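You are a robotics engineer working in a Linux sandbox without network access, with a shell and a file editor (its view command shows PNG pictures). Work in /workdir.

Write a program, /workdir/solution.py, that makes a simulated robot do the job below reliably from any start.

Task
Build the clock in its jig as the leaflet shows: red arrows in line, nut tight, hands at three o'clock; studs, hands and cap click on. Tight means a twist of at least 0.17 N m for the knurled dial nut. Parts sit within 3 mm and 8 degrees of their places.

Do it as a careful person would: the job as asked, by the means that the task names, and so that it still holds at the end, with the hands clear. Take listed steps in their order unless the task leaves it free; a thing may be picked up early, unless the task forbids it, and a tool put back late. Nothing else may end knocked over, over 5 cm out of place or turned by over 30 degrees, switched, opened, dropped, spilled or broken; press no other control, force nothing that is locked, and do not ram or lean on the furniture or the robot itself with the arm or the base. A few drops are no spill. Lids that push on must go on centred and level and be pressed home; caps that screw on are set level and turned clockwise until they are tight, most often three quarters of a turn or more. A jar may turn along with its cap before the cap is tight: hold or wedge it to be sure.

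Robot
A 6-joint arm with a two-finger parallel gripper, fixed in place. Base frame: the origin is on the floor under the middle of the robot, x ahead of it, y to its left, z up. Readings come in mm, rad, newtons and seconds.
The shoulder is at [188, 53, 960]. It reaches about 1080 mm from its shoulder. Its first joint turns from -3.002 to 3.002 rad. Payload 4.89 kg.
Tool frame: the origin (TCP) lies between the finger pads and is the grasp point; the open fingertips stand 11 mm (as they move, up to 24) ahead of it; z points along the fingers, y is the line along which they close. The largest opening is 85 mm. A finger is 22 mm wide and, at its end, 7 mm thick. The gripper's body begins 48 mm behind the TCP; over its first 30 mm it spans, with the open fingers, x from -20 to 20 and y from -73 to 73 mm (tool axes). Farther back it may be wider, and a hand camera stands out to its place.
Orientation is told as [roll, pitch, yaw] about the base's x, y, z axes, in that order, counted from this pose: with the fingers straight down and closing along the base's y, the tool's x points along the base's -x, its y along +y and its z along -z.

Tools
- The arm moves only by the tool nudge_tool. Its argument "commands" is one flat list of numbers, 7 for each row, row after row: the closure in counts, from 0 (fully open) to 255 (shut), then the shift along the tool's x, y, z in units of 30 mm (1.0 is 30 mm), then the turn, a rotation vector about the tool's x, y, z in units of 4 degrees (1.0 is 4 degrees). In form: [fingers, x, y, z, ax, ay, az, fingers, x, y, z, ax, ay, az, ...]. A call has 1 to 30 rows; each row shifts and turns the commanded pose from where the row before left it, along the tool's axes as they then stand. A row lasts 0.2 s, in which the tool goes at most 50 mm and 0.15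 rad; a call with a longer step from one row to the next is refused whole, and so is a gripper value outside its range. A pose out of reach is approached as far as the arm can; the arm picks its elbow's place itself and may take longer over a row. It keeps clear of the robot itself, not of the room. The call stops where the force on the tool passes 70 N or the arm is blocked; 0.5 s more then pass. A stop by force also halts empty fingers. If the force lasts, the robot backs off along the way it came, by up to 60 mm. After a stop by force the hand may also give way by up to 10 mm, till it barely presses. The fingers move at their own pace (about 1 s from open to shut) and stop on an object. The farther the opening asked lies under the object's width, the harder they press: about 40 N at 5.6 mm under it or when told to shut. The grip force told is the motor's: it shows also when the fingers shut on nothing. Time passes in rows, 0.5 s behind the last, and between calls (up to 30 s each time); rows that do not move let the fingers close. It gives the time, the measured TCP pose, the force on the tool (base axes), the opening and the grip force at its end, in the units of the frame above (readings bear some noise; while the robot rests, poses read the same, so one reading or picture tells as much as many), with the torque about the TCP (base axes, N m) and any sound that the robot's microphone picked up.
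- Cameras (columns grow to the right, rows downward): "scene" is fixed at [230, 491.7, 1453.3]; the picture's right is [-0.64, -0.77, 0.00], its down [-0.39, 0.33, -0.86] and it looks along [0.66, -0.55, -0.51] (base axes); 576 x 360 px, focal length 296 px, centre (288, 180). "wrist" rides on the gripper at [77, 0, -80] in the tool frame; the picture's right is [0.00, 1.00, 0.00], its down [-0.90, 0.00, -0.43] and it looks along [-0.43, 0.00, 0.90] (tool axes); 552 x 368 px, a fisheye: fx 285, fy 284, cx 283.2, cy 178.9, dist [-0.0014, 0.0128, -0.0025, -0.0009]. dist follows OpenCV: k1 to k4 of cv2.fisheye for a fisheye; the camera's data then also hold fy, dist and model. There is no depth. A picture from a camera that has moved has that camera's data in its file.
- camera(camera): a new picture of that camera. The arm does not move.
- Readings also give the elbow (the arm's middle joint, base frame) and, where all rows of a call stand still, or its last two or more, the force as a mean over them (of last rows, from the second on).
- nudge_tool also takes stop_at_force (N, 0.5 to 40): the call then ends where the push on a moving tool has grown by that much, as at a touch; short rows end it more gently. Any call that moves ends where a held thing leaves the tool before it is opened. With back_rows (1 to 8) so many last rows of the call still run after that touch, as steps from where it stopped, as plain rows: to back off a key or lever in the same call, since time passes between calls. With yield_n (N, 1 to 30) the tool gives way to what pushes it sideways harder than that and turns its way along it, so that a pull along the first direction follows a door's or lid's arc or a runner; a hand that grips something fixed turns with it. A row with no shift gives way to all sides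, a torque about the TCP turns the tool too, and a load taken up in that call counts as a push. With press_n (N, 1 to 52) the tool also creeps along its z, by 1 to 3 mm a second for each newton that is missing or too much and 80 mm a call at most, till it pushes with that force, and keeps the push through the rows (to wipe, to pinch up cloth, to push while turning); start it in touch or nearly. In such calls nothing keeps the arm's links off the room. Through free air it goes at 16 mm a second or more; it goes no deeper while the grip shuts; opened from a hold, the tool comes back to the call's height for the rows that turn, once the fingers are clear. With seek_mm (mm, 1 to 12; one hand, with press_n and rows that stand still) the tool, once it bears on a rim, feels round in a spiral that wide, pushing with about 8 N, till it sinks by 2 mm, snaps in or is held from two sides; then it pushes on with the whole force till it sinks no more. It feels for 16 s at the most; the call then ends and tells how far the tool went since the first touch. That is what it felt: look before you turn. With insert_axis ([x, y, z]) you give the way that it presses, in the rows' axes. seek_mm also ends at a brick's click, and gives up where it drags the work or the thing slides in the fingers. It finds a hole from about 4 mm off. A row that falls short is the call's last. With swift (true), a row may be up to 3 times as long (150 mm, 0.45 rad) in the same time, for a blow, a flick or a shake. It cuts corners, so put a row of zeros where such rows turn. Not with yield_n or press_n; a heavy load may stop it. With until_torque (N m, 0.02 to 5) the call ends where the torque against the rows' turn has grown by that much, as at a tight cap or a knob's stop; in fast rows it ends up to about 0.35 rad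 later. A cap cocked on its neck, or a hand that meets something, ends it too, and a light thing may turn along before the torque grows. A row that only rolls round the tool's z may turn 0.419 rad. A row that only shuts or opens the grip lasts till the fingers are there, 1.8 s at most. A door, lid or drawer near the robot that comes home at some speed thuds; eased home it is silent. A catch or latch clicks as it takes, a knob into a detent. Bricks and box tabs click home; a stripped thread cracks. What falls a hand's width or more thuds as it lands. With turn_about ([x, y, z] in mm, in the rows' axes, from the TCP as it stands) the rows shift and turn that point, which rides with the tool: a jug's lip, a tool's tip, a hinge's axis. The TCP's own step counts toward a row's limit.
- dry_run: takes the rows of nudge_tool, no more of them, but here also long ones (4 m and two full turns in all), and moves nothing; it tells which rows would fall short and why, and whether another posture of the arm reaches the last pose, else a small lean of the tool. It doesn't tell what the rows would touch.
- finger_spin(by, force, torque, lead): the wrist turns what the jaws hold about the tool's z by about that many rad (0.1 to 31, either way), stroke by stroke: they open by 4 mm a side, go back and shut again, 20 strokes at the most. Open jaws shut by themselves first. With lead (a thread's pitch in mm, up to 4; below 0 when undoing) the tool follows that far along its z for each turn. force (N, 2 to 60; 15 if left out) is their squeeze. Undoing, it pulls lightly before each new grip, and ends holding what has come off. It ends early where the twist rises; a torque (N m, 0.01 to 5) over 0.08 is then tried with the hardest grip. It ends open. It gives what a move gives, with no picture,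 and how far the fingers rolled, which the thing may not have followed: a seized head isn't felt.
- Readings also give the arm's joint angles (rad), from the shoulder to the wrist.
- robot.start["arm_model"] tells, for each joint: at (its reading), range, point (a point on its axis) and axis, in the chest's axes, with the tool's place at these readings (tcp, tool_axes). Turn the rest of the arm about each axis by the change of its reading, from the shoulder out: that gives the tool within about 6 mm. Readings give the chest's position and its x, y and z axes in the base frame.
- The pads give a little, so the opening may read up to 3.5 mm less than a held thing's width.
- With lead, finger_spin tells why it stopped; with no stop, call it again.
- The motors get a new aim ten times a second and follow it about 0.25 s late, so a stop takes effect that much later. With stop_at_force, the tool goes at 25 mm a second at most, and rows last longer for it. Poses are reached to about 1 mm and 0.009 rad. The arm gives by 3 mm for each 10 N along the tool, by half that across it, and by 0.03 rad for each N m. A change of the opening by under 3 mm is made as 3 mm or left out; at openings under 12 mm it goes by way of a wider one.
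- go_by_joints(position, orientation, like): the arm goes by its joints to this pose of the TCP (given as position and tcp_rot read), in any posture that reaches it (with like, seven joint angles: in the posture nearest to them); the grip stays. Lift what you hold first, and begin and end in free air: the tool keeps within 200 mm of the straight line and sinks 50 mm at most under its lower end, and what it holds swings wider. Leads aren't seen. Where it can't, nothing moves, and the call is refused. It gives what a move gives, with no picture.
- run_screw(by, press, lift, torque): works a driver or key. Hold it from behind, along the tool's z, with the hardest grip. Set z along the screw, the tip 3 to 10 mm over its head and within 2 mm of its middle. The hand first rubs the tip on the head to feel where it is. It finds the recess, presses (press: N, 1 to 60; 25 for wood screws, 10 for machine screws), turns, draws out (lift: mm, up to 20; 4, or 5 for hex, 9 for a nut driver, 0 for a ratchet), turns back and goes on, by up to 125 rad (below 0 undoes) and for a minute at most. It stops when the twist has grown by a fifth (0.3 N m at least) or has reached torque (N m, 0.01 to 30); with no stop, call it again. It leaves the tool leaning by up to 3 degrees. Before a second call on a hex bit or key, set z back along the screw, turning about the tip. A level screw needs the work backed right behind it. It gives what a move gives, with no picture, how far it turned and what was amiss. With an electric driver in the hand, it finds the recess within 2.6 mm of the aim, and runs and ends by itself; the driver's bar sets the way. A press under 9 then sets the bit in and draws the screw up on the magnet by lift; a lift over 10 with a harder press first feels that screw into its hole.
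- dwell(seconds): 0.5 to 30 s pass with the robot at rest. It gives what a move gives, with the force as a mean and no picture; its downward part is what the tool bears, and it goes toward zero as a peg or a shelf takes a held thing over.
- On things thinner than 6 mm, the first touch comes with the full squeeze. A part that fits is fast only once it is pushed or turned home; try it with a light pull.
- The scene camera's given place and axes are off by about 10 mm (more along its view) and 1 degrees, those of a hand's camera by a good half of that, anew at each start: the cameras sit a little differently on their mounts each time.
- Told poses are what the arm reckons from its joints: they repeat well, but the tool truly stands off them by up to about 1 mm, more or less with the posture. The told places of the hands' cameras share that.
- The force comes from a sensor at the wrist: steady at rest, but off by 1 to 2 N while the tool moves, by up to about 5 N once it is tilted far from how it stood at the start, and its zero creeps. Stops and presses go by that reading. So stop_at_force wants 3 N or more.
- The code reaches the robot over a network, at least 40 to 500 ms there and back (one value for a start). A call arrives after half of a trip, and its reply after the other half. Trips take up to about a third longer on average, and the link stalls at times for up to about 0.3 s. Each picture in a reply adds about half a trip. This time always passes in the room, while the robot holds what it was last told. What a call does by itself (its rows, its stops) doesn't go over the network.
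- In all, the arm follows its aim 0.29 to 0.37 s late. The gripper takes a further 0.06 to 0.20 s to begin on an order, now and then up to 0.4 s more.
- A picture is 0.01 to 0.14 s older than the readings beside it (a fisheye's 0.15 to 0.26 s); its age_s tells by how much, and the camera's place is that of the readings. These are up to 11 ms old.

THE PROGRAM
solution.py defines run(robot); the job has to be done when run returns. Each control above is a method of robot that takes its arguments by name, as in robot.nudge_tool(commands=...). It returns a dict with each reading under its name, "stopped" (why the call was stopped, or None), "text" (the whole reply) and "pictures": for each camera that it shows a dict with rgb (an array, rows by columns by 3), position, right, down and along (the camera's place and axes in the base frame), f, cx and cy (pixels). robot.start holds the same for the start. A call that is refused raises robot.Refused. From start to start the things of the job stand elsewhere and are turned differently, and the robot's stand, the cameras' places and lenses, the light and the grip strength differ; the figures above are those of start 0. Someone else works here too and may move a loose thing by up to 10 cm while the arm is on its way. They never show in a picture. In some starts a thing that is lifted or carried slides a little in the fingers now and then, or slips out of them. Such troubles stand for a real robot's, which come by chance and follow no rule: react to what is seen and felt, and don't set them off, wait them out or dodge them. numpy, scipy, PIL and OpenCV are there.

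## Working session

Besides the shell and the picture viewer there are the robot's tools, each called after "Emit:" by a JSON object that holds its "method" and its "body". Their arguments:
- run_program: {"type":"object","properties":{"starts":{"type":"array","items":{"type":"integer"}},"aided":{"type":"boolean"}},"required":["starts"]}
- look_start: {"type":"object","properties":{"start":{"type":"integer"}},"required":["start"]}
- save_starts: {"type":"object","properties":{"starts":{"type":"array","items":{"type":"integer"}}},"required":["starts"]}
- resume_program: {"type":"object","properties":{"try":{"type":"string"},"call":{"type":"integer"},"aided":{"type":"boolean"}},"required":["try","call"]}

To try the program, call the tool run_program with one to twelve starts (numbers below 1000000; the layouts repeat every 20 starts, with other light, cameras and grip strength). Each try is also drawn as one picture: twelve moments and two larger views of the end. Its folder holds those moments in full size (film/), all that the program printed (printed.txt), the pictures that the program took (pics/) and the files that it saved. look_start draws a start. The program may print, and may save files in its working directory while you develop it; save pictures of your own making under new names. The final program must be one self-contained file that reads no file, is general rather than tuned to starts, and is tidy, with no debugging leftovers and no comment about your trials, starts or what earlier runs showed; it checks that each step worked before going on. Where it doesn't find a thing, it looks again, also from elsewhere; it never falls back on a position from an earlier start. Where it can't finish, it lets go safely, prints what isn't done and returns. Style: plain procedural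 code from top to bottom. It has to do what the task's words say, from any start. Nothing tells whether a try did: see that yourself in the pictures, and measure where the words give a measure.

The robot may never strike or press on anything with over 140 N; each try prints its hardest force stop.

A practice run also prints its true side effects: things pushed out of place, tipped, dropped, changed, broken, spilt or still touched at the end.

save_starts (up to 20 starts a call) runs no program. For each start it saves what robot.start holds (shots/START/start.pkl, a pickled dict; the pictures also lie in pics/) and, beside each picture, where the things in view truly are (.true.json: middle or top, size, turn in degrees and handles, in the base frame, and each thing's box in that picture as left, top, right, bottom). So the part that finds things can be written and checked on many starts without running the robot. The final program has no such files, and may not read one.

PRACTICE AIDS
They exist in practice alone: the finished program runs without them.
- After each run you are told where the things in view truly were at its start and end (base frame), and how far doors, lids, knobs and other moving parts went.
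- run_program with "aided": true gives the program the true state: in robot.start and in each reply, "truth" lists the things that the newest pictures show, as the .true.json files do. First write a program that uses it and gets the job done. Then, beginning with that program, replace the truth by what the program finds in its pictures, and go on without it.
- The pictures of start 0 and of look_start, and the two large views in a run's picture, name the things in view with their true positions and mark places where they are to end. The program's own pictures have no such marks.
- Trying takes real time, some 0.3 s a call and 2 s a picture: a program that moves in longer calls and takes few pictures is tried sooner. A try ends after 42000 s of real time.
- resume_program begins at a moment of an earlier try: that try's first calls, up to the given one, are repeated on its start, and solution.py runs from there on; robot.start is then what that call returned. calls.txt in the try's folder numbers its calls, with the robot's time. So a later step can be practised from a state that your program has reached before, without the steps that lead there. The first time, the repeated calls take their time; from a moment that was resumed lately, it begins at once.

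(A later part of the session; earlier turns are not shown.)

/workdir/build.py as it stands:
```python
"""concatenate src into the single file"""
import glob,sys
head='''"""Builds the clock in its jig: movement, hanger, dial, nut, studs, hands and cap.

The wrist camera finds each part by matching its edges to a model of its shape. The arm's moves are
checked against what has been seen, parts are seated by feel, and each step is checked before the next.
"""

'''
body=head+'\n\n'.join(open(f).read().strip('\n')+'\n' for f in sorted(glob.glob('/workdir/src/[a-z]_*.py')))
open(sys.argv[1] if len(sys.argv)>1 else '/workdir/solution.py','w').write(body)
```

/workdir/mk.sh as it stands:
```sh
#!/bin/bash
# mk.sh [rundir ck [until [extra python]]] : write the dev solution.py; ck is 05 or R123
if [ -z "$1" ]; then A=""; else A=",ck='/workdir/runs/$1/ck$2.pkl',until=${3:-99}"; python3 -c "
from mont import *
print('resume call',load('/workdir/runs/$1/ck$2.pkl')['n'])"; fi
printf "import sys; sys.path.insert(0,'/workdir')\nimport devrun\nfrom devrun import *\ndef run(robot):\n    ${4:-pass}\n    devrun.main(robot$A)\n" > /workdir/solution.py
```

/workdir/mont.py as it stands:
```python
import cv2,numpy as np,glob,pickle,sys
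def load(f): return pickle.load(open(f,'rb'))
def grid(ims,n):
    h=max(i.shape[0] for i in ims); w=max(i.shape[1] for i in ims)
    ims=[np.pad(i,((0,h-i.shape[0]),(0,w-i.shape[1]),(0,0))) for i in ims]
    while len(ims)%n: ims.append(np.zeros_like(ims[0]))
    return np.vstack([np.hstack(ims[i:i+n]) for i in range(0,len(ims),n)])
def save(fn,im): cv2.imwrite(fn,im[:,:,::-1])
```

```bash
cd /workdir && cat src/g_grasps.py
```

```text
# ---------------------------------------------------------------- choosing grasps
# A grasp holds the tool's pose in the part's frame, the part's pose in the tool's frame once the pads have
# centred it, its width, the opening on the way in, and a cost that is weighed against millimetres of room.

AMPLE_ROOM = 4.0
LEANS = (0, -15, 15, -30, 30, -45, 45)
WIDE_LEANS = (*LEANS, 55, 63)


def pinch(point, width, spin, lean, aside=0.0):
    """A tool pose whose pads close on the upright through a point, with their lowest corner at its height."""
    T = hand_pose((0, 0, 0), spin, lean)
    side = 1 if lean <= 0 else -1
    corner = point - side * toward(spin) * (11 * (1 - abs(lean) / 45) + aside)
    return shifted(T, corner - carry(T, (11 * side, 0, fingertip(width))))


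def grasp_variants(tool, width, cost, exact=True):
    """The grasp with a wide opening, and with narrow ones for cramped places."""
    return [dict(tool=tool @ pose((0, off, 0)), grip=inverse(tool), width=width, open=width + margin, cost=cost + extra,
                 exact=exact)
            for margin, off, extra in ((10, 0, 0), (6, 0, 0.3), (7, 2, 0.6), (7, -2, 0.6))]


def exact_grasps(name):
    """Grasps in which a part's pose is sure enough to fit it."""
    if name == "movement":
        ways = [(pinch((0, 0, floor), 55.2, spin, lean), 55.2, abs(lean) / 20)
                for spin, lean, floor in product((0, 90, 180, 270), LEANS, (7.5, 2))]
    elif name == "hanger":
        # Held far from its hole, it swings in the fingers as soon as it bears on the shaft.
        ways = [(pinch((x, 0, floor), 24, spin, lean), 24, abs(lean) / 60 + x / 10 + (floor + 5.5) / 3)
                for spin, lean, x, floor in product((0, 180), (*LEANS, -22, 22), (0, 5, 12, 20, 26), (-5.5, -3))]
    elif "stud" in name:
        ways = [(pinch((6.3 - 22 * np.sin(np.radians(slope)), 0, -0.3), 13.8, 180, 90 - slope, 11 * (1 - slope / 45)),
                 13.8, (slope - 8) / 6) for slope in (8, 11, 14, 18)]
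    elif "hand" in name:
        ways = [(pinch((0, 0, 1.3), 13.2, spin + skew, lean), 13.2, abs(lean) / 20 + abs(skew) / 12)
                for spin, skew, lean in product((0, 180), (0, -10, 10), LEANS)]
    else:
        width = 23.7 if name == "nut" else 12.9
        ways = [(pinch((0, 0, 1.3), width, spin, lean, aside), width, abs(lean) / 15 + abs(aside) / 8)
                for spin, lean, aside in product(range(0, 360, 20), LEANS, (0, -6, 6)) if lean == 0 or aside == 0]
    return [grasp for way in ways for grasp in grasp_variants(*way)]


def edge_grasps_of_hanger():
    """Grasps of the hanger as it lies, wherever the pads cover enough of its edges.

    The fingers may come in askew, with a wide opening: the pads turn the hanger straight as they close.
    """
    T = pose_of("hanger")
    along = unit(cross(T[:3, 1], UP))
    frame = pose(T[:3, 3])
    frame[:3, :3] = np.c_[along, T[:3, 1], cross(along, T[:3, 1])]
    bends = [(-7.5, 0, 0.75), (29.75, 0, 0.75), (29.75, 0, -16.25), (44, 0, -16.25)]
    strip = carry(inverse(frame) @ T, np.vstack([np.linspace(a, b, int(np.abs(np.subtract(a, b)).sum()))
                                                 for a, b in zip(bends, bends[1:])]))
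    lowest = carry(inverse(frame) @ T, HANGER["corners"])[:, 2].min()
    roll = np.clip(np.degrees(np.arcsin(T[2, 1])), -20, 20)
    skews = [(UP, skew) for skew in (0, -15, 15, -28, 28, -40, 40, -50, 50, -60, 60)]
    skews += [(along, -roll)] * int(abs(roll) > 8)
    grasps, stations = [], np.arange(strip[:, 0].min() - 6, strip[:, 0].max() + 9, 5)
    for x, floor, spin, lean in product(stations, (1, 5, 11), (0, 180), WIDE_LEANS):
        tool = pinch((x, 0, lowest + floor), 24, spin, lean)
        depth = 9.5 - np.abs(carry(inverse(tool), strip)[:, ::2] - [0, fingertip(24) - 11]).max(axis=1)
        covered = strip[depth > 0]
        if len(covered) >= 8:
            point, tool = carry(frame, covered.mean(axis=0)), frame @ tool
            cost = 1 + abs(lean) / 40 + max(0, 26 - len(covered)) / 8
            grasps += [dict(tool=inverse(T) @ turned_about(point, axis, skew) @ tool, grip=inverse(tool) @ T, width=24,
                            open=min(85, 34 + 1.1 * abs(skew)), cost=cost + abs(skew) / 20, exact=False)
                       for axis, skew in skews]
    return grasps


def rough_grasps(name):
    """Grasps of a part's main body as it lies, from any side: good enough to put it somewhere else."""
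    T, form = pose_of(name), FORMS[name]
    if name == "hanger" and abs(T[2, 1]) < 0.7:
        return edge_grasps_of_hanger()
    corners = carry(T, form["corners"] if form["turned"] else form["solids"][0]["corners"])
    centre = carry(T, form["core"])
    if form["turned"]:
        lying = abs(T[2, 2]) < 0.7
        spins = [(heading(T[:3, 2]) + skew, lying * (0.8 * bool(skew % 90) + 0.3 * bool(skew % 180)))
                 for skew in range(0, 360, 15)]
    else:
        spins = [(heading(T[:3, k]) + turn, 1.5 * (k != 1))
                 for k in range(3) if abs(T[2, k]) < 0.6 for turn in (90, 270)]
    grasps, floors = [], (1, 4, 12) if name == "movement" else (1, 4)
    for (spin, extra), lean, aside, floor in product(spins, WIDE_LEANS, (0, -6, 6), floors):
        across = toward(spin + 90)
        span = (corners - centre) @ across
        point = centre + across * (span.max() + span.min()) / 2
        point[2] = corners[:, 2].min() + floor
        if lean == 0 or (aside == 0 and (floor == 1 or not form["turned"])):
            cost = 0.3 + extra + abs(lean) / 30 + abs(aside) / 12 + floor / 5
            tool = inverse(T) @ pinch(point, np.ptp(span), spin, lean, aside)
            grasps += grasp_variants(tool, np.ptp(span), cost, False)
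    return grasps


def awkwardness(tool):
    """A cost for rolling or bending the wrist far, and for coming in as in a try that failed."""
    failures = sum(np.linalg.norm((T - tool)[:2, 3]) < 20 and angle_between(T, tool) < 12 for T in shunned)
    cramped = max(0.0, 14 - wrist_room(tool, arm_posture(tool[:3, 3], tool[:3, 2])))
    return abs(wrist_roll(tool)) / 400 + cramped / 5 + 1.5 * failures


def room_to_pick(name, T, grasp):
    tool = T @ grasp["tool"]
    room = room_along([raised(tool, z) for z in (1, 8, 20, 45)], grasp["open"], enough=AMPLE_ROOM, above=3)
    if room > -5:
        room = min(room, room_along([raised(tool, 1)], grasp["width"], but=[name], enough=AMPLE_ROOM, above=3))
    return room


def room_to_place(name, tool, width):
    poses = [raised(tool, z) for z in (1, 12, 35, 70)]
    return room_along(poses, width + 6, but=[name], enough=AMPLE_ROOM, above=3)


def best_goal(name, grip, width, goals):
    """The pose among the goals to which a part in this grip is best brought, with the room there and the merit."""
    best = (None, -1000.0, -1000.0)
    options = [(cost + awkwardness(goal @ inverse(grip)), goal) for goal, cost in goals]
    for cost, goal in sorted(options, key=lambda option: option[0]):
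        if AMPLE_ROOM - cost < best[2]:
            break
        room = room_to_place(name, goal @ inverse(grip), width)
        if room - cost > best[2]:
            best = (goal, room, room - cost)
    return best


def best_grasp(name, grasps, goals_of):
    """The grasp that leaves the most room both where the part lies and at one of its goals, and that room."""
    T = pose_of(name)
    best, best_room, best_merit = None, -1000.0, -1000.0
    options = [(grasp["cost"] + awkwardness(T @ grasp["tool"]), grasp) for grasp in grasps]
    for cost, grasp in sorted(options, key=lambda option: option[0]):
        if AMPLE_ROOM - cost < best_merit:
            break
        room = room_to_pick(name, T, grasp)
        if room - cost > best_merit and room > -1:
            room = min(room, best_goal(name, grasp["grip"], grasp["width"], goals_of(grasp))[1])
            if room - cost > best_merit and room > -2:
                best, best_room, best_merit = grasp, room, room - cost
    return best, best_room


def free_spots(name, near):
    """Three places on the table, with their costs, where a part can lie with room all round and in easy reach."""
    jig = pose_of("jig")
    spots, chosen = [], []
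    for x, y in product(range(-150, 140, 20), range(-540, 480, 20)):
        spot = carry(jig, (x, y, TABLE - PLATE))
        distance = np.linalg.norm((spot - SHOULDER)[:2])
        if np.hypot(x, y) > 160 and 400 < distance < 800:
            ring = np.array([[*spot[:2], TABLE + z, 0.0] for z in (4, 30)])
            room = clearance(ring, ("room", "unknown", name), 120) - FORMS[name]["size"]
            cost = max(0, 45 - room) / 5 + max(0, 90 - room) / 60 + max(0, distance - 700) / 100 + 1.5 * (y > -100)
            spots.append((cost + np.linalg.norm(spot - near) / 400, spot))
    for cost, spot in sorted(spots, key=lambda option: option[0]):
        if len(chosen) < 3 and all(np.linalg.norm(spot - other) > 70 for _, other in chosen):
            chosen.append((cost, spot))
    return [(cost - chosen[0][0], spot) for cost, spot in chosen]


def ways_out(name):
    """The shifts by which a part can be dragged, first those that end in the open and in easy reach."""
    start, options = middle_of(name), []
    balls = filling(FORMS[name], raised(pose_of(name), 2.5)) * [1, 1, 1, 0]
    wanted = min(0.0, clearance(balls, [name])) - 0.3
    for yaw, length in product(range(0, 360, 15), (25, 45)):
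        shift = length * toward(yaw)
        if all(clearance(balls + [*shift * share, 0], [name]) > wanted for share in np.linspace(0.1, 1, 10)):
            end = start + shift
            room = clearance(np.array([[*end, 0], [*end + 15 * UP, 0]]), [name], 40 + FORMS[name]["size"], above=30)
            distance = np.linalg.norm((end - SHOULDER)[:2])
            options.append((abs(ground(end) - ground(start)) + max(0, abs(distance - 600) - 150) - room, shift))
    return [shift for _, shift in sorted(options, key=lambda option: option[0])]


def best_drag(name):
    """A pose of the shut fingertips on top of a part and the shift by which they can drag it, or None."""
    form = FORMS[name]
    corners = carry(pose_of(name), form["corners"] if name == "hanger" else form["solids"][0]["corners"])
    top = corners[corners[:, 2] > corners[:, 2].max() - 1.5]
    middle = np.array([*top.mean(axis=0)[:2], top[:, 2].max()])
    points = [middle, *(middle + 0.7 * (top[::len(top) // 7 + 1] - middle) * [1, 1, 0])]
    tools = [pinch(point, 0, spin, lean, -11 * (1 + lean / 45) * bool(lean))
             for point, lean, spin in product(points, (0, -20, -40, -50), range(0, 360, 15))]
    tools = [tool for tool in tools if room_along([raised(tool, z) for z in (1, 8, 20, 45)], 0, above=3) > 1.5]
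    for shift, tool in product(ways_out(name), sorted(tools, key=lambda tool: awkwardness(tool) // 1)):
        if room_along([shifted(tool, shift * share) for share in np.linspace(0, 1, 8)], 0, but=[name], above=3) > 1.5:
            return tool, shift
    return None


def way_to_lay(name, grip, width):
    """The pose, as near to its usual rest as the hand allows, in which a part in this grip is let go on the table.

    Returns it with a cost for the angle by which the part still has to topple and the height by which it has to fall.
    """
    form = FORMS[name]
    wanted = -grip[:3, :3] @ form["rests"][0][2, :3]
    if form["turned"] and abs(form["rests"][0][2, 2]) < 0.5:
        wanted = unit(UP + [0.01, 0, 0] - grip[:3, 2] * grip[2, 2])
    pads = np.array(list(product((-11, 11), (-width / 2 - 11, width / 2 + 11), [fingertip(width)])))
    balls = np.vstack([[ball for ball in hand_balls(round(width + 6)) if ball[2] < -10], [0, 0, -HAND_LENGTH, 95]])
    axis = unit(cross(wanted, UP + [0.01, 0, 0]))
    for angle in range(0, 180, 3):
        down = Rotation.from_rotvec(np.radians(angle) * axis).apply(wanted)
        part_depth, pad_depth = (carry(grip, form["corners"]) @ down).max(), (pads @ down).max()
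        if (balls[:, :3] @ down + balls[:, 3]).max() + 2 < max(part_depth, pad_depth):
            break
    lying = pose()
    lying[:3, :3] = Rotation.align_vectors([-UP], [down @ grip[:3, :3]])[0].as_matrix()
    fall = max(0.0, pad_depth - part_depth)
    return raised(grounded(form, lying), fall), angle / 8 + fall / 4


def parking_goals(name, grip, width, spots):
    """Poses on the free spots for a part in this grip, with their costs. A stud's head best points to the robot."""
    lying = way_to_lay(name, grip, width)[0]
    goals = [(pose(spot, yaw) @ lying, cost) for cost, spot in spots for yaw in range(0, 360, 30)]
    return [(T, cost + ("stud" in name) * max(0.0, 4 * T[:3, 2] @ toward(heading(T[:3, 3] - SHOULDER) - 15)))
            for T, cost in goals]


# The dial is pinched at its rim with the fingers one over the other. They come in sloping, so that
# the hand clears the table, and raise the rim until the dial lies along them.
DIAL_SLOPE, DIAL_TILT, DIAL_DROP, DIAL_GAP = 25.0, 7.5, 13.5, 24.0


def tipped(T, bearing, point, angle):
    """The motion that raises the side of the dial at this bearing, about a point given from that side."""
    side = T @ pose(yaw=bearing)
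    return turned_about(carry(side, point), -side[:3, 1], angle)


def rim_tool(bearing, flip):
    """The tool's pose in the dial's frame."""
    return pose(yaw=bearing) @ pose((83, 0, 3), pitch=-90) @ pose(yaw=90 * flip)


def dial_pick_pose(dial, bearing, flip, raised_by):
    level = tipped(dial, bearing, (72, 0, 3), DIAL_SLOPE - raised_by) @ dial @ rim_tool(bearing, flip)
    return tipped(dial, bearing, (-48, 0, 0), raised_by) @ level


def dial_over_seat(seat, bearing):
    return raised(tipped(seat, bearing, (0, 0, 0), DIAL_TILT) @ seat, DIAL_DROP)


def dial_release_poses(tool, seat, bearing):
    """The hand lets the rim down on the posts as it slopes again, and then draws back."""
    start, side = carry(tool, (0, 0, 16)), seat @ pose(yaw=bearing)
    way = carry(side, (77, 0, 3)) - start
    poses = [shifted(turned_about(start, -side[:3, 1], (DIAL_SLOPE - DIAL_TILT) * share) @ tool, way * share)
             for share in np.linspace(0.1, 1, 10)]
    return poses + [poses[-1] @ pose((0, 0, -back)) for back in (8, 16, 24, 32, 40)]


def rim_poses(bearing, flip):
    """The poses that the open hand passes as it comes to the dial, raises it, and leaves it on the jig."""
    seat = seats("dial")[0][0]
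    picking = [dial_pick_pose(pose_of("dial"), bearing, flip, angle) for angle in (0, 4, 8, 12, DIAL_SLOPE)]
    coming = [picking[0] @ pose((0, 0, -back)) for back in (40, 32, 24, 16, 8)]
    leaving = dial_release_poses(dial_over_seat(seat, bearing) @ rim_tool(bearing, flip), seat, bearing)
    return [*coming, raised(coming[0], 50), *leaving[2:9:3], *leaving[9:], raised(leaving[-1], 60),
            *picking, raised(picking[-1], 60)]


def best_rim_grasp(but=()):
    """The wrist's side, the bearing and the camera's side that leave most room on rest and jig, and that room."""
    options, now = [], arm["wrist"]
    for arm["wrist"], bearing, flip in product((1, -1), range(0, 360, 5), (1, -1)):
        holding = dial_over_seat(seats("dial")[0][0], bearing) @ rim_tool(bearing, flip)
        room = room_along([holding, raised(holding, 30), raised(holding, 70)], 8, but=["dial", *but], above=3)
        if room > -5:
            poses = rim_poses(bearing, flip)
            wide = room_along(poses, DIAL_GAP, but=["dial", *but], above=3)
            cost = max(awkwardness(T) + 2 * (T[:3, 2] @ arm_posture(T[:3, 3], T[:3, 2])["left"]) ** 4
                       for T in (holding, poses[0], poses[-2]))
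            merit = min(room, wide) + wide / 10 - cost + 0.3 * arm["wrist"]
            options.append((merit, arm["wrist"], bearing, flip, min(room, wide)))
    arm["wrist"] = now
    return max(options, default=(0, 1, 0, 1, -1000.0))[1:]


def in_the_way_to_dial(room):
    """The small part without which the dial could be taken with clearly more than this room, or None."""
    small = [name for name in small_parts() if name in world]
    _, bearing, flip, more_room = best_rim_grasp(small)
    if more_room < max(room, 0) + 1.5:
        return None
    balls = np.vstack([body_balls(T, DIAL_GAP) for T in rim_poses(bearing, flip)])
    return min(small, key=lambda name: clearance(balls, set(world) - {name}, above=3))


def free_holes(name, holes):
    """The mouths of those of the dial's holes that hold no other stud."""
    taken = [middle_of(other) for other in built if "stud" in other and other != name]
    mouths = carry(pose_of("dial"), np.array(holes) + 6 * UP)
    return [mouth for mouth in mouths if all(np.linalg.norm(mouth - stud) > 12 for stud in taken)]


def seats(name):
    """The poses in which a part belongs in the clock, with their costs."""
    jig = pose_of("jig")
    twelve = heading(jig[:3, 0])
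    if name == "movement":
        return [(pose(jig[:3, 3], twelve), 0)]
    if "stud" in name:
        hole = free_holes(name, STUD_HOLES[:1] if name == "white stud" else STUD_HOLES[1:])[0]
        return [(pose(hole, yaw), 0) for yaw in range(0, 360, 10)]
    # Tightening the nut drags the dial a little clockwise.
    twelve += 2.3 * (name == "dial" and "nut" not in built)
    height = {"hanger": 18, "dial": 20, "nut": 26, "hour hand": 38, "minute hand": 45, "cap": 52}[name]
    floor = pose_of("dial")[2, 3] - 20 if "dial" in built else jig[2, 3]
    place = [*carry(pose_of("movement"), height * UP)[:2], floor + height]
    if "hand" in name:
        twelve = heading(pose_of("dial")[:3, 0])
    yaws = range(0, 360, 20) if FORMS[name]["turned"] else [twelve - 90 * (name == "hour hand")]
    return [(pose(place, yaw), 0) for yaw in yaws]


def releases(name):
    """The poses in which a part is let go: over its seat by as much as the fingers or its own fit keep it from it."""
    height = {"movement": 2.5, "hanger": 6.0, "nut": NUT_ON_THREAD}.get(name, 1.0)
    return [(raised(T, height), cost) for T, cost in seats(name)]
```

```bash
cd /workdir && python3 build.py && awk 'length>120' solution.py | head; python3 /tmp/unused.py | head -3; rm -rf src_v8; cp -r src src_v8; cp solution.py cand_v8.py
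```

```text
unused top ['run']
hidden shadows {'cross'}
new_view shadows {'opening'}
```

Emit:
{"method": "run_program", "body": {"starts": [330,331,332,333,334,335,336,337,338,339], "aided": false}}

```text
start 330: the program ran to its end; ended at 1624 s after 710 calls; force stops 0; side effects: none; picture: runs/043_start330/film.png
truly, at the start (base frame, mm): clock movement middle [474.0, -530.0, 768.0], turned -70.0 degrees; clock hanger middle [639.0, -280.0, 745.0], turned -37.0 degrees; poured dial middle [481.0, 37.0, 771.0], turned -34.0 degrees; knurled dial nut middle [429.0, -182.0, 744.0], turned 78.0 degrees; twelve stud middle [424.0, -325.0, 747.0], turned -114.0 degrees; hour stud middle [648.0, -558.0, 747.0], turned 123.0 degrees; hour stud middle [709.0, -396.0, 747.0], turned -50.0 degrees; hour stud middle [414.0, -379.0, 747.0], turned 147.0 degrees; short hour hand middle [610.0, -418.0, 759.0], turned -87.0 degrees; long minute hand middle [622.0, -494.0, 759.0], turned -87.0 degrees; centre cap middle [506.0, -356.0, 745.0], turned -109.0 degrees; clock parts board middle [600.0, -425.0, 753.0], turned -87.0 degrees; clock leaflet middle [848.0, -54.0, 873.0], turned -100.0 degrees
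truly, at the end (base frame, mm): poured dial middle [561.0, -150.0, 771.0], turned -91.0 degrees; knurled dial nut middle [561.0, -150.0, 778.0], turned 65.0 degrees; twelve stud middle [631.0, -151.0, 777.0], turned -71.0 degrees; hour stud middle [560.0, -220.0, 777.0], turned -125.0 degrees; hour stud middle [562.0, -80.0, 777.0], turned 28.0 degrees; hour stud middle [491.0, -150.0, 777.0], turned -141.0 degrees; short hour hand middle [560.0, -169.0, 789.0], turned -91.0 degrees; long minute hand middle [587.0, -151.0, 796.0], turned -90.0 degrees; centre cap middle [561.0, -151.0, 805.0], turned -89.0 degrees; dial rest middle [480.0, 38.0, 754.0], turned -59.0 degrees; clock leaflet middle [848.0, -54.0, 873.0], turned -100.0 degrees; clock parts board middle [599.0, -425.0, 753.0], turned -87.0 degrees
hanger: the arm was stopped as it rose (stopped in row 5: the held thing left the tool; the commanded pose is now the measured one)
The clock is built.

start 331: the program ran to its end; ended at 1743 s after 686 calls; force stops 0; side effects: none; picture: runs/043_start331/film.png
truly, at the start (base frame, mm): clock movement middle [556.0, -327.0, 768.0], turned 96.0 degrees; clock hanger middle [512.0, -478.0, 745.0], turned 59.0 degrees; poured dial middle [732.0, 32.0, 771.0], turned -102.0 degrees; knurled dial nut middle [620.0, -444.0, 744.0], turned 161.0 degrees; twelve stud middle [667.0, -645.0, 747.0], turned 154.0 degrees; hour stud middle [480.0, -367.0, 747.0], turned -92.0 degrees; hour stud middle [766.0, -181.0, 755.0], turned 45.0 degrees; hour stud middle [821.0, -357.0, 747.0], turned -59.0 degrees; short hour hand middle [740.0, -439.0, 759.0], turned -89.0 degrees; long minute hand middle [750.0, -515.0, 759.0], turned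 -89.0 degrees; centre cap middle [557.0, -95.0, 746.0], turned -85.0 degrees; clock parts board middle [730.0, -446.0, 753.0], turned -89.0 degrees; clock leaflet middle [956.0, -294.0, 873.0], turned -93.0 degrees
truly, at the end (base frame, mm): poured dial middle [660.0, -200.0, 771.0], turned -92.0 degrees; knurled dial nut middle [660.0, -200.0, 778.0], turned 168.0 degrees; twelve stud middle [730.0, -202.0, 777.0], turned 60.0 degrees; hour stud middle [662.0, -130.0, 777.0], turned 32.0 degrees; hour stud middle [590.0, -198.0, 777.0], turned 154.0 degrees; hour stud middle [658.0, -270.0, 777.0], turned -131.0 degrees; short hour hand middle [659.0, -219.0, 789.0], turned -91.0 degrees; long minute hand middle [687.0, -201.0, 796.0], turned -92.0 degrees; centre cap middle [660.0, -200.0, 805.0], turned -88.0 degrees; dial rest middle [732.0, 32.0, 754.0], turned -127.0 degrees; clock leaflet middle [956.0, -294.0, 873.0], turned -93.0 degrees; clock parts board middle [730.0, -446.0, 753.0], turned -89.0 degrees
The clock is built.

start 332: the program ran to its end; ended at 1543 s after 692 calls; force stops 0; side effects: none; picture: runs/043_start332/film.png
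truly, at the start (base frame, mm): clock movement middle [663.0, -535.0, 768.0], turned -92.0 degrees; clock hanger middle [584.0, -326.0, 745.0], turned 115.0 degrees; poured dial middle [654.0, 18.0, 771.0], turned -37.0 degrees; knurled dial nut middle [529.0, -394.0, 744.0], turned -27.0 degrees; twelve stud middle [657.0, -253.0, 755.0], turned 102.0 degrees; hour stud middle [862.0, -232.0, 747.0], turned -121.0 degrees; hour stud middle [608.0, -454.0, 747.0], turned 131.0 degrees; hour stud middle [849.0, -281.0, 747.0], turned 170.0 degrees; short hour hand middle [839.0, -410.0, 759.0], turned -83.0 degrees; long minute hand middle [857.0, -484.0, 759.0], turned -83.0 degrees; centre cap middle [726.0, -381.0, 745.0], turned 147.0 degrees
truly, at the end (base frame, mm): poured dial middle [710.0, -201.0, 771.0], turned -89.0 degrees; knurled dial nut middle [710.0, -200.0, 778.0], turned 4.0 degrees; twelve stud middle [780.0, -200.0, 777.0], turned 7.0 degrees; hour stud middle [710.0, -271.0, 777.0], turned -96.0 degrees; hour stud middle [709.0, -131.0, 777.0], turned 50.0 degrees; hour stud middle [640.0, -201.0, 777.0], turned -83.0 degrees; short hour hand middle [711.0, -219.0, 789.0], turned -89.0 degrees; long minute hand middle [737.0, -200.0, 796.0], turned -89.0 degrees; centre cap middle [710.0, -200.0, 805.0], turned 172.0 degrees; dial rest middle [654.0, 18.0, 754.0], turned -62.0 degrees; clock parts board middle [830.0, -418.0, 753.0], turned -83.0 degrees; clock leaflet middle [1029.0, -176.0, 873.0], turned -93.0 degrees
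The clock is built.

start 333: the program ran to its end; ended at 1563 s after 726 calls; force stops 0; side effects: none; picture: runs/043_start333/film.png
truly, at the start (base frame, mm): clock movement middle [640.0, -326.0, 768.0], turned 26.0 degrees; clock hanger middle [936.0, -610.0, 745.0], turned 84.0 degrees; poured dial middle [776.0, 47.0, 771.0], turned -89.0 degrees; knurled dial nut middle [562.0, -454.0, 744.0], turned -12.0 degrees; twelve stud middle [792.0, -428.0, 747.0], turned -5.0 degrees; hour stud middle [764.0, -153.0, 755.0], turned -142.0 degrees; hour stud middle [601.0, -206.0, 747.0], turned 15.0 degrees; hour stud middle [706.0, -637.0, 747.0], turned -168.0 degrees; short hour hand middle [731.0, -491.0, 759.0], turned -76.0 degrees; long minute hand middle [758.0, -563.0, 759.0], turned -76.0 degrees; centre cap middle [548.0, -562.0, 746.0], turned -67.0 degrees
truly, at the end (base frame, mm): poured dial middle [711.0, -200.0, 771.0], turned -91.0 degrees; knurled dial nut middle [711.0, -200.0, 778.0], turned 20.0 degrees; twelve stud middle [781.0, -201.0, 777.0], turned -109.0 degrees; hour stud middle [641.0, -199.0, 777.0], turned 166.0 degrees; hour stud middle [712.0, -130.0, 777.0], turned 62.0 degrees; hour stud middle [709.0, -270.0, 777.0], turned -132.0 degrees; short hour hand middle [710.0, -219.0, 789.0], turned -91.0 degrees; long minute hand middle [737.0, -201.0, 796.0], turned -91.0 degrees; centre cap middle [711.0, -200.0, 805.0], turned -16.0 degrees; clock leaflet middle [1002.0, -293.0, 873.0], turned -86.0 degrees; dial rest middle [776.0, 47.0, 754.0], turned -114.0 degrees; clock parts board middle [723.0, -499.0, 753.0], turned -76.0 degrees
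The clock is built.

start 334: the program ran to its end; ended at 2009 s after 778 calls; force stops 0; side effects: none; picture: runs/043_start334/film.png
truly, at the start (base frame, mm): clock movement middle [453.0, -355.0, 768.0], turned 49.0 degrees; clock hanger middle [730.0, -90.0, 753.0], turned -20.0 degrees; poured dial middle [499.0, 113.0, 771.0], turned -97.0 degrees; knurled dial nut middle [526.0, -209.0, 744.0], turned 63.0 degrees; twelve stud middle [603.0, -50.0, 755.0], turned 118.0 degrees; hour stud middle [667.0, -152.0, 755.0], turned 172.0 degrees; hour stud middle [658.0, -528.0, 747.0], turned -32.0 degrees; hour stud middle [439.0, -488.0, 747.0], turned -32.0 degrees; short hour hand middle [609.0, -363.0, 759.0], turned -90.0 degrees; long minute hand middle [618.0, -439.0, 759.0], turned -90.0 degrees
truly, at the end (base frame, mm): poured dial middle [609.0, -100.0, 771.0], turned -91.0 degrees; knurled dial nut middle [610.0, -100.0, 778.0], turned 121.0 degrees; twelve stud middle [679.0, -101.0, 777.0], turned -115.0 degrees; hour stud middle [608.0, -170.0, 777.0], turned -46.0 degrees; hour stud middle [610.0, -30.0, 777.0], turned -152.0 degrees; hour stud middle [539.0, -99.0, 777.0], turned -91.0 degrees; short hour hand middle [610.0, -119.0, 789.0], turned -90.0 degrees; long minute hand middle [636.0, -101.0, 796.0], turned -91.0 degrees; centre cap middle [610.0, -100.0, 805.0], turned 96.0 degrees; clock leaflet middle [896.0, -164.0, 873.0], turned -97.0 degrees; dial rest middle [499.0, 113.0, 754.0], turned -122.0 degrees; clock parts board middle [599.0, -369.0, 753.0], turned -90.0 degrees
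The clock is built.

start 335: the program ran to its end; ended at 1794 s after 701 calls; force stops 0; side effects: none; picture: runs/043_start335/film.png
truly, at the start (base frame, mm): clock movement middle [555.0, -306.0, 768.0], turned 83.0 degrees; clock hanger middle [575.0, -510.0, 745.0], turned -123.0 degrees; poured dial middle [661.0, -22.0, 771.0], turned -38.0 degrees; knurled dial nut middle [554.0, -437.0, 744.0], turned 84.0 degrees; twelve stud middle [605.0, -583.0, 747.0], turned 147.0 degrees; hour stud middle [841.0, -143.0, 747.0], turned 138.0 degrees; hour stud middle [849.0, -631.0, 747.0], turned 152.0 degrees; hour stud middle [581.0, -650.0, 747.0], turned -102.0 degrees; short hour hand middle [792.0, -479.0, 759.0], turned -72.0 degrees; long minute hand middle [824.0, -548.0, 759.0], turned -72.0 degrees; centre cap middle [595.0, -381.0, 746.0], turned -74.0 degrees
truly, at the end (base frame, mm): poured dial middle [710.0, -250.0, 771.0], turned -90.0 degrees; knurled dial nut middle [710.0, -250.0, 778.0], turned 83.0 degrees; twelve stud middle [780.0, -250.0, 777.0], turned 59.0 degrees; hour stud middle [709.0, -180.0, 777.0], turned 49.0 degrees; hour stud middle [640.0, -250.0, 777.0], turned 166.0 degrees; hour stud middle [710.0, -320.0, 777.0], turned -112.0 degrees; short hour hand middle [710.0, -269.0, 789.0], turned -89.0 degrees; long minute hand middle [737.0, -250.0, 796.0], turned -89.0 degrees; centre cap middle [710.0, -250.0, 805.0], turned -64.0 degrees; dial rest middle [661.0, -22.0, 754.0], turned -63.0 degrees; clock parts board middle [785.0, -489.0, 753.0], turned -72.0 degrees; clock leaflet middle [1036.0, -204.0, 873.0], turned -93.0 degrees
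hour hand: the arm was stopped as it rose (stopped in row 5: the held thing left the tool; the commanded pose is now the measured one)
The clock is built.

start 336: the program ran to its end; ended at 1817 s after 734 calls; force stops 0; side effects: none; picture: runs/043_start336/film.png
truly, at the start (base frame, mm): clock movement middle [567.0, -262.0, 768.0], turned 147.0 degrees; clock hanger middle [527.0, -86.0, 751.0], turned -98.0 degrees; poured dial middle [704.0, 139.0, 771.0], turned -50.0 degrees; knurled dial nut middle [600.0, -377.0, 744.0], turned -159.0 degrees; twelve stud middle [469.0, -408.0, 747.0], turned 49.0 degrees; hour stud middle [656.0, -16.0, 755.0], turned -52.0 degrees; hour stud middle [664.0, -509.0, 747.0], turned 95.0 degrees; hour stud middle [614.0, -42.0, 755.0], turned 23.0 degrees; short hour hand middle [758.0, -344.0, 759.0], turned -98.0 degrees; long minute hand middle [756.0, -421.0, 759.0], turned -98.0 degrees; centre cap middle [471.0, -331.0, 746.0], turned 162.0 degrees
truly, at the end (base frame, mm): poured dial middle [610.0, -51.0, 771.0], turned -89.0 degrees; knurled dial nut middle [611.0, -50.0, 778.0], turned -147.0 degrees; twelve stud middle [680.0, -49.0, 777.0], turned -51.0 degrees; hour stud middle [609.0, 19.0, 777.0], turned 97.0 degrees; hour stud middle [540.0, -52.0, 777.0], turned -91.0 degrees; hour stud middle [611.0, -121.0, 777.0], turned -133.0 degrees; short hour hand middle [611.0, -69.0, 789.0], turned -89.0 degrees; long minute hand middle [637.0, -50.0, 796.0], turned -90.0 degrees; centre cap middle [611.0, -50.0, 805.0], turned -168.0 degrees; dial rest middle [704.0, 139.0, 754.0], turned -75.0 degrees; clock leaflet middle [948.0, 72.0, 873.0], turned -90.0 degrees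; clock parts board middle [747.0, -349.0, 753.0], turned -98.0 degrees
The clock is built.

start 337: the program ran to its end; ended at 1560 s after 701 calls; force stops 0; side effects: none; picture: runs/043_start337/film.png
truly, at the start (base frame, mm): clock movement middle [619.0, -327.0, 768.0], turned -111.0 degrees; clock hanger middle [599.0, -490.0, 745.0], turned 57.0 degrees; poured dial middle [631.0, 0.0, 771.0], turned -31.0 degrees; knurled dial nut middle [478.0, -455.0, 744.0], turned -115.0 degrees; twelve stud middle [587.0, -565.0, 747.0], turned -57.0 degrees; hour stud middle [707.0, -629.0, 747.0], turned 36.0 degrees; hour stud middle [725.0, -221.0, 755.0], turned -175.0 degrees; hour stud middle [494.0, -255.0, 747.0], turned 51.0 degrees; short hour hand middle [749.0, -478.0, 759.0], turned -92.0 degrees; long minute hand middle [755.0, -554.0, 759.0], turned -92.0 degrees
truly, at the end (base frame, mm): poured dial middle [660.0, -200.0, 771.0], turned -90.0 degrees; knurled dial nut middle [660.0, -200.0, 778.0], turned -102.0 degrees; twelve stud middle [730.0, -200.0, 777.0], turned -105.0 degrees; hour stud middle [660.0, -130.0, 777.0], turned 44.0 degrees; hour stud middle [660.0, -270.0, 777.0], turned -48.0 degrees; hour stud middle [590.0, -201.0, 777.0], turned -89.0 degrees; short hour hand middle [660.0, -219.0, 789.0], turned -90.0 degrees; long minute hand middle [687.0, -200.0, 796.0], turned -90.0 degrees; centre cap middle [660.0, -200.0, 805.0], turned -157.0 degrees; dial rest middle [631.0, 0.0, 754.0], turned -56.0 degrees; clock leaflet middle [948.0, -231.0, 873.0], turned -84.0 degrees; clock parts board middle [738.0, -484.0, 753.0], turned -92.0 degrees
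The clock is built.

start 338: the program ran to its end; ended at 1496 s after 696 calls; force stops 0; side effects: none; picture: runs/043_start338/film.png
truly, at the start (base frame, mm): clock movement middle [613.0, -585.0, 768.0], turned -81.0 degrees; clock hanger middle [862.0, -312.0, 745.0], turned -9.0 degrees; poured dial middle [683.0, 120.0, 771.0], turned -32.0 degrees; knurled dial nut middle [668.0, -267.0, 744.0], turned 160.0 degrees; twelve stud middle [600.0, -434.0, 747.0], turned -63.0 degrees; hour stud middle [553.0, -427.0, 747.0], turned -118.0 degrees; hour stud middle [715.0, -164.0, 755.0], turned -117.0 degrees; short hour hand middle [758.0, -418.0, 759.0], turned -104.0 degrees; long minute hand middle [748.0, -494.0, 759.0], turned -104.0 degrees
truly, at the end (base frame, mm): poured dial middle [710.0, -151.0, 771.0], turned -88.0 degrees; knurled dial nut middle [711.0, -150.0, 778.0], turned -177.0 degrees; twelve stud middle [780.0, -148.0, 777.0], turned -90.0 degrees; hour stud middle [708.0, -81.0, 777.0], turned 50.0 degrees; hour stud middle [640.0, -153.0, 777.0], turned -114.0 degrees; hour stud middle [712.0, -221.0, 777.0], turned -96.0 degrees; short hour hand middle [711.0, -169.0, 789.0], turned -88.0 degrees; long minute hand middle [737.0, -150.0, 796.0], turned -89.0 degrees; centre cap middle [711.0, -151.0, 805.0], turned -121.0 degrees; clock leaflet middle [1024.0, -170.0, 873.0], turned -94.0 degrees; dial rest middle [683.0, 120.0, 754.0], turned -57.0 degrees; clock parts board middle [747.0, -422.0, 753.0], turned -104.0 degrees
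The clock is built.

start 339: the program ran to its end; ended at 1397 s after 676 calls; force stops 0; side effects: none; picture: runs/043_start339/film.png
truly, at the start (base frame, mm): clock movement middle [472.0, -210.0, 768.0], turned 174.0 degrees; clock hanger middle [468.0, -560.0, 745.0], turned 109.0 degrees; poured dial middle [561.0, 2.0, 771.0], turned -36.0 degrees; knurled dial nut middle [514.0, -416.0, 744.0], turned -160.0 degrees; twelve stud middle [759.0, -343.0, 747.0], turned -86.0 degrees; hour stud middle [568.0, -350.0, 747.0], turned -176.0 degrees; hour stud middle [704.0, -355.0, 747.0], turned -31.0 degrees; short hour hand middle [667.0, -494.0, 759.0], turned -100.0 degrees; long minute hand middle [662.0, -571.0, 759.0], turned -100.0 degrees; centre cap middle [511.0, -328.0, 746.0], turned 31.0 degrees; dial rest middle [561.0, 2.0, 754.0], turned -61.0 degrees
truly, at the end (base frame, mm): poured dial middle [611.0, -200.0, 771.0], turned -91.0 degrees; knurled dial nut middle [611.0, -200.0, 778.0], turned -153.0 degrees; twelve stud middle [681.0, -201.0, 777.0], turned -70.0 degrees; hour stud middle [612.0, -130.0, 777.0], turned -23.0 degrees; hour stud middle [541.0, -199.0, 777.0], turned -141.0 degrees; hour stud middle [610.0, -270.0, 777.0], turned -143.0 degrees; short hour hand middle [610.0, -219.0, 789.0], turned -91.0 degrees; long minute hand middle [637.0, -201.0, 796.0], turned -91.0 degrees; centre cap middle [611.0, -200.0, 805.0], turned 33.0 degrees; dial rest middle [561.0, 2.0, 754.0], turned -61.0 degrees; clock leaflet middle [925.0, -302.0, 873.0], turned -93.0 degrees; clock parts board middle [657.0, -499.0, 753.0], turned -100.0 degrees
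The clock is built.
```

```bash
cd /workdir; cp cand_v8.py good_043.py; sed -n 60,140p devrun.py; ./mk.sh "" "" "" "devrun.random_drops(robot,3)"; cat solution.py
```

```text
        if until==99: withdraw(robot)
    except Exception: print(traceback.format_exc()[-700:] if not isinstance(sys.exc_info()[1],Setback) else f"FAILED: {sys.exc_info()[1]}")
    print('calls',robot.n,'wall',round(time.time()-t0))
def with_drops(names,seed,tilt=0.0):
    """practice only: let each named part fall once while it is carried to its seat"""
    rng=np.random.default_rng(seed); todo=set(names); _ins=lib.insert
    def ins(robot,name):
        if name in todo:
            todo.discard(name)
            goal=best_goal(name,arm['grip'],arm['width'],releases(name))[0]
            ps=route(arm['aim'],raised(goal@inverse(arm['grip']),50))
            if ps:
                k=int(rng.uniform(0,1)*len(ps)); 
                if k: follow(robot,ps[:k])
                if rng.uniform()<tilt:
                    for _ in range(20):
                        T=raised(turned_about(arm['aim'][:3,3],toward(rng.uniform(0,360)),rng.uniform(30,70))@arm['aim'],30)
                        p2=route(arm['aim'],T)
                        if p2 and room_along([T],30)>10: follow(robot,p2); break
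                say('DROP',name,pp(arm['tool']@arm['grip']))
                set_fingers(robot,arm['width']+10); set_fingers(robot,0)
                raise Setback('dropped for practice')
        return _ins(robot,name)
    lib.insert=ins
def fail_dial_once():
    _l=lib.lower_into_place; n=[0]
    def f(robot,home,slack):
        if arm['held']=='dial' and not n[0]: n[0]=1; raise Setback('practice')
        return _l(robot,home,slack)
    lib.lower_into_place=f

def no_push_in_insert():
    _p=lib.push_down
    def f(robot,force,rows=6,**o):
        if sys._getframe(1).f_code.co_name=='insert': return
        return _p(robot,force,rows,**o)
    lib.push_down=f
def random_drops(robot,count,tilt=0.15):
    seed=int(np.asarray(robot.start['pictures']['wrist']['rgb']).sum()); rng=np.random.default_rng(seed)
    names=[str(n) for n in rng.choice(['movement','hanger','nut','white stud',*BRASS_STUDS,'hour hand','minute hand','cap'],count,replace=False)]
    print('drops:',names); with_drops(names,seed,tilt)
import sys; sys.path.insert(0,'/workdir')
import devrun
from devrun import *
def run(robot):
    devrun.random_drops(robot,3)
    devrun.main(robot)
```

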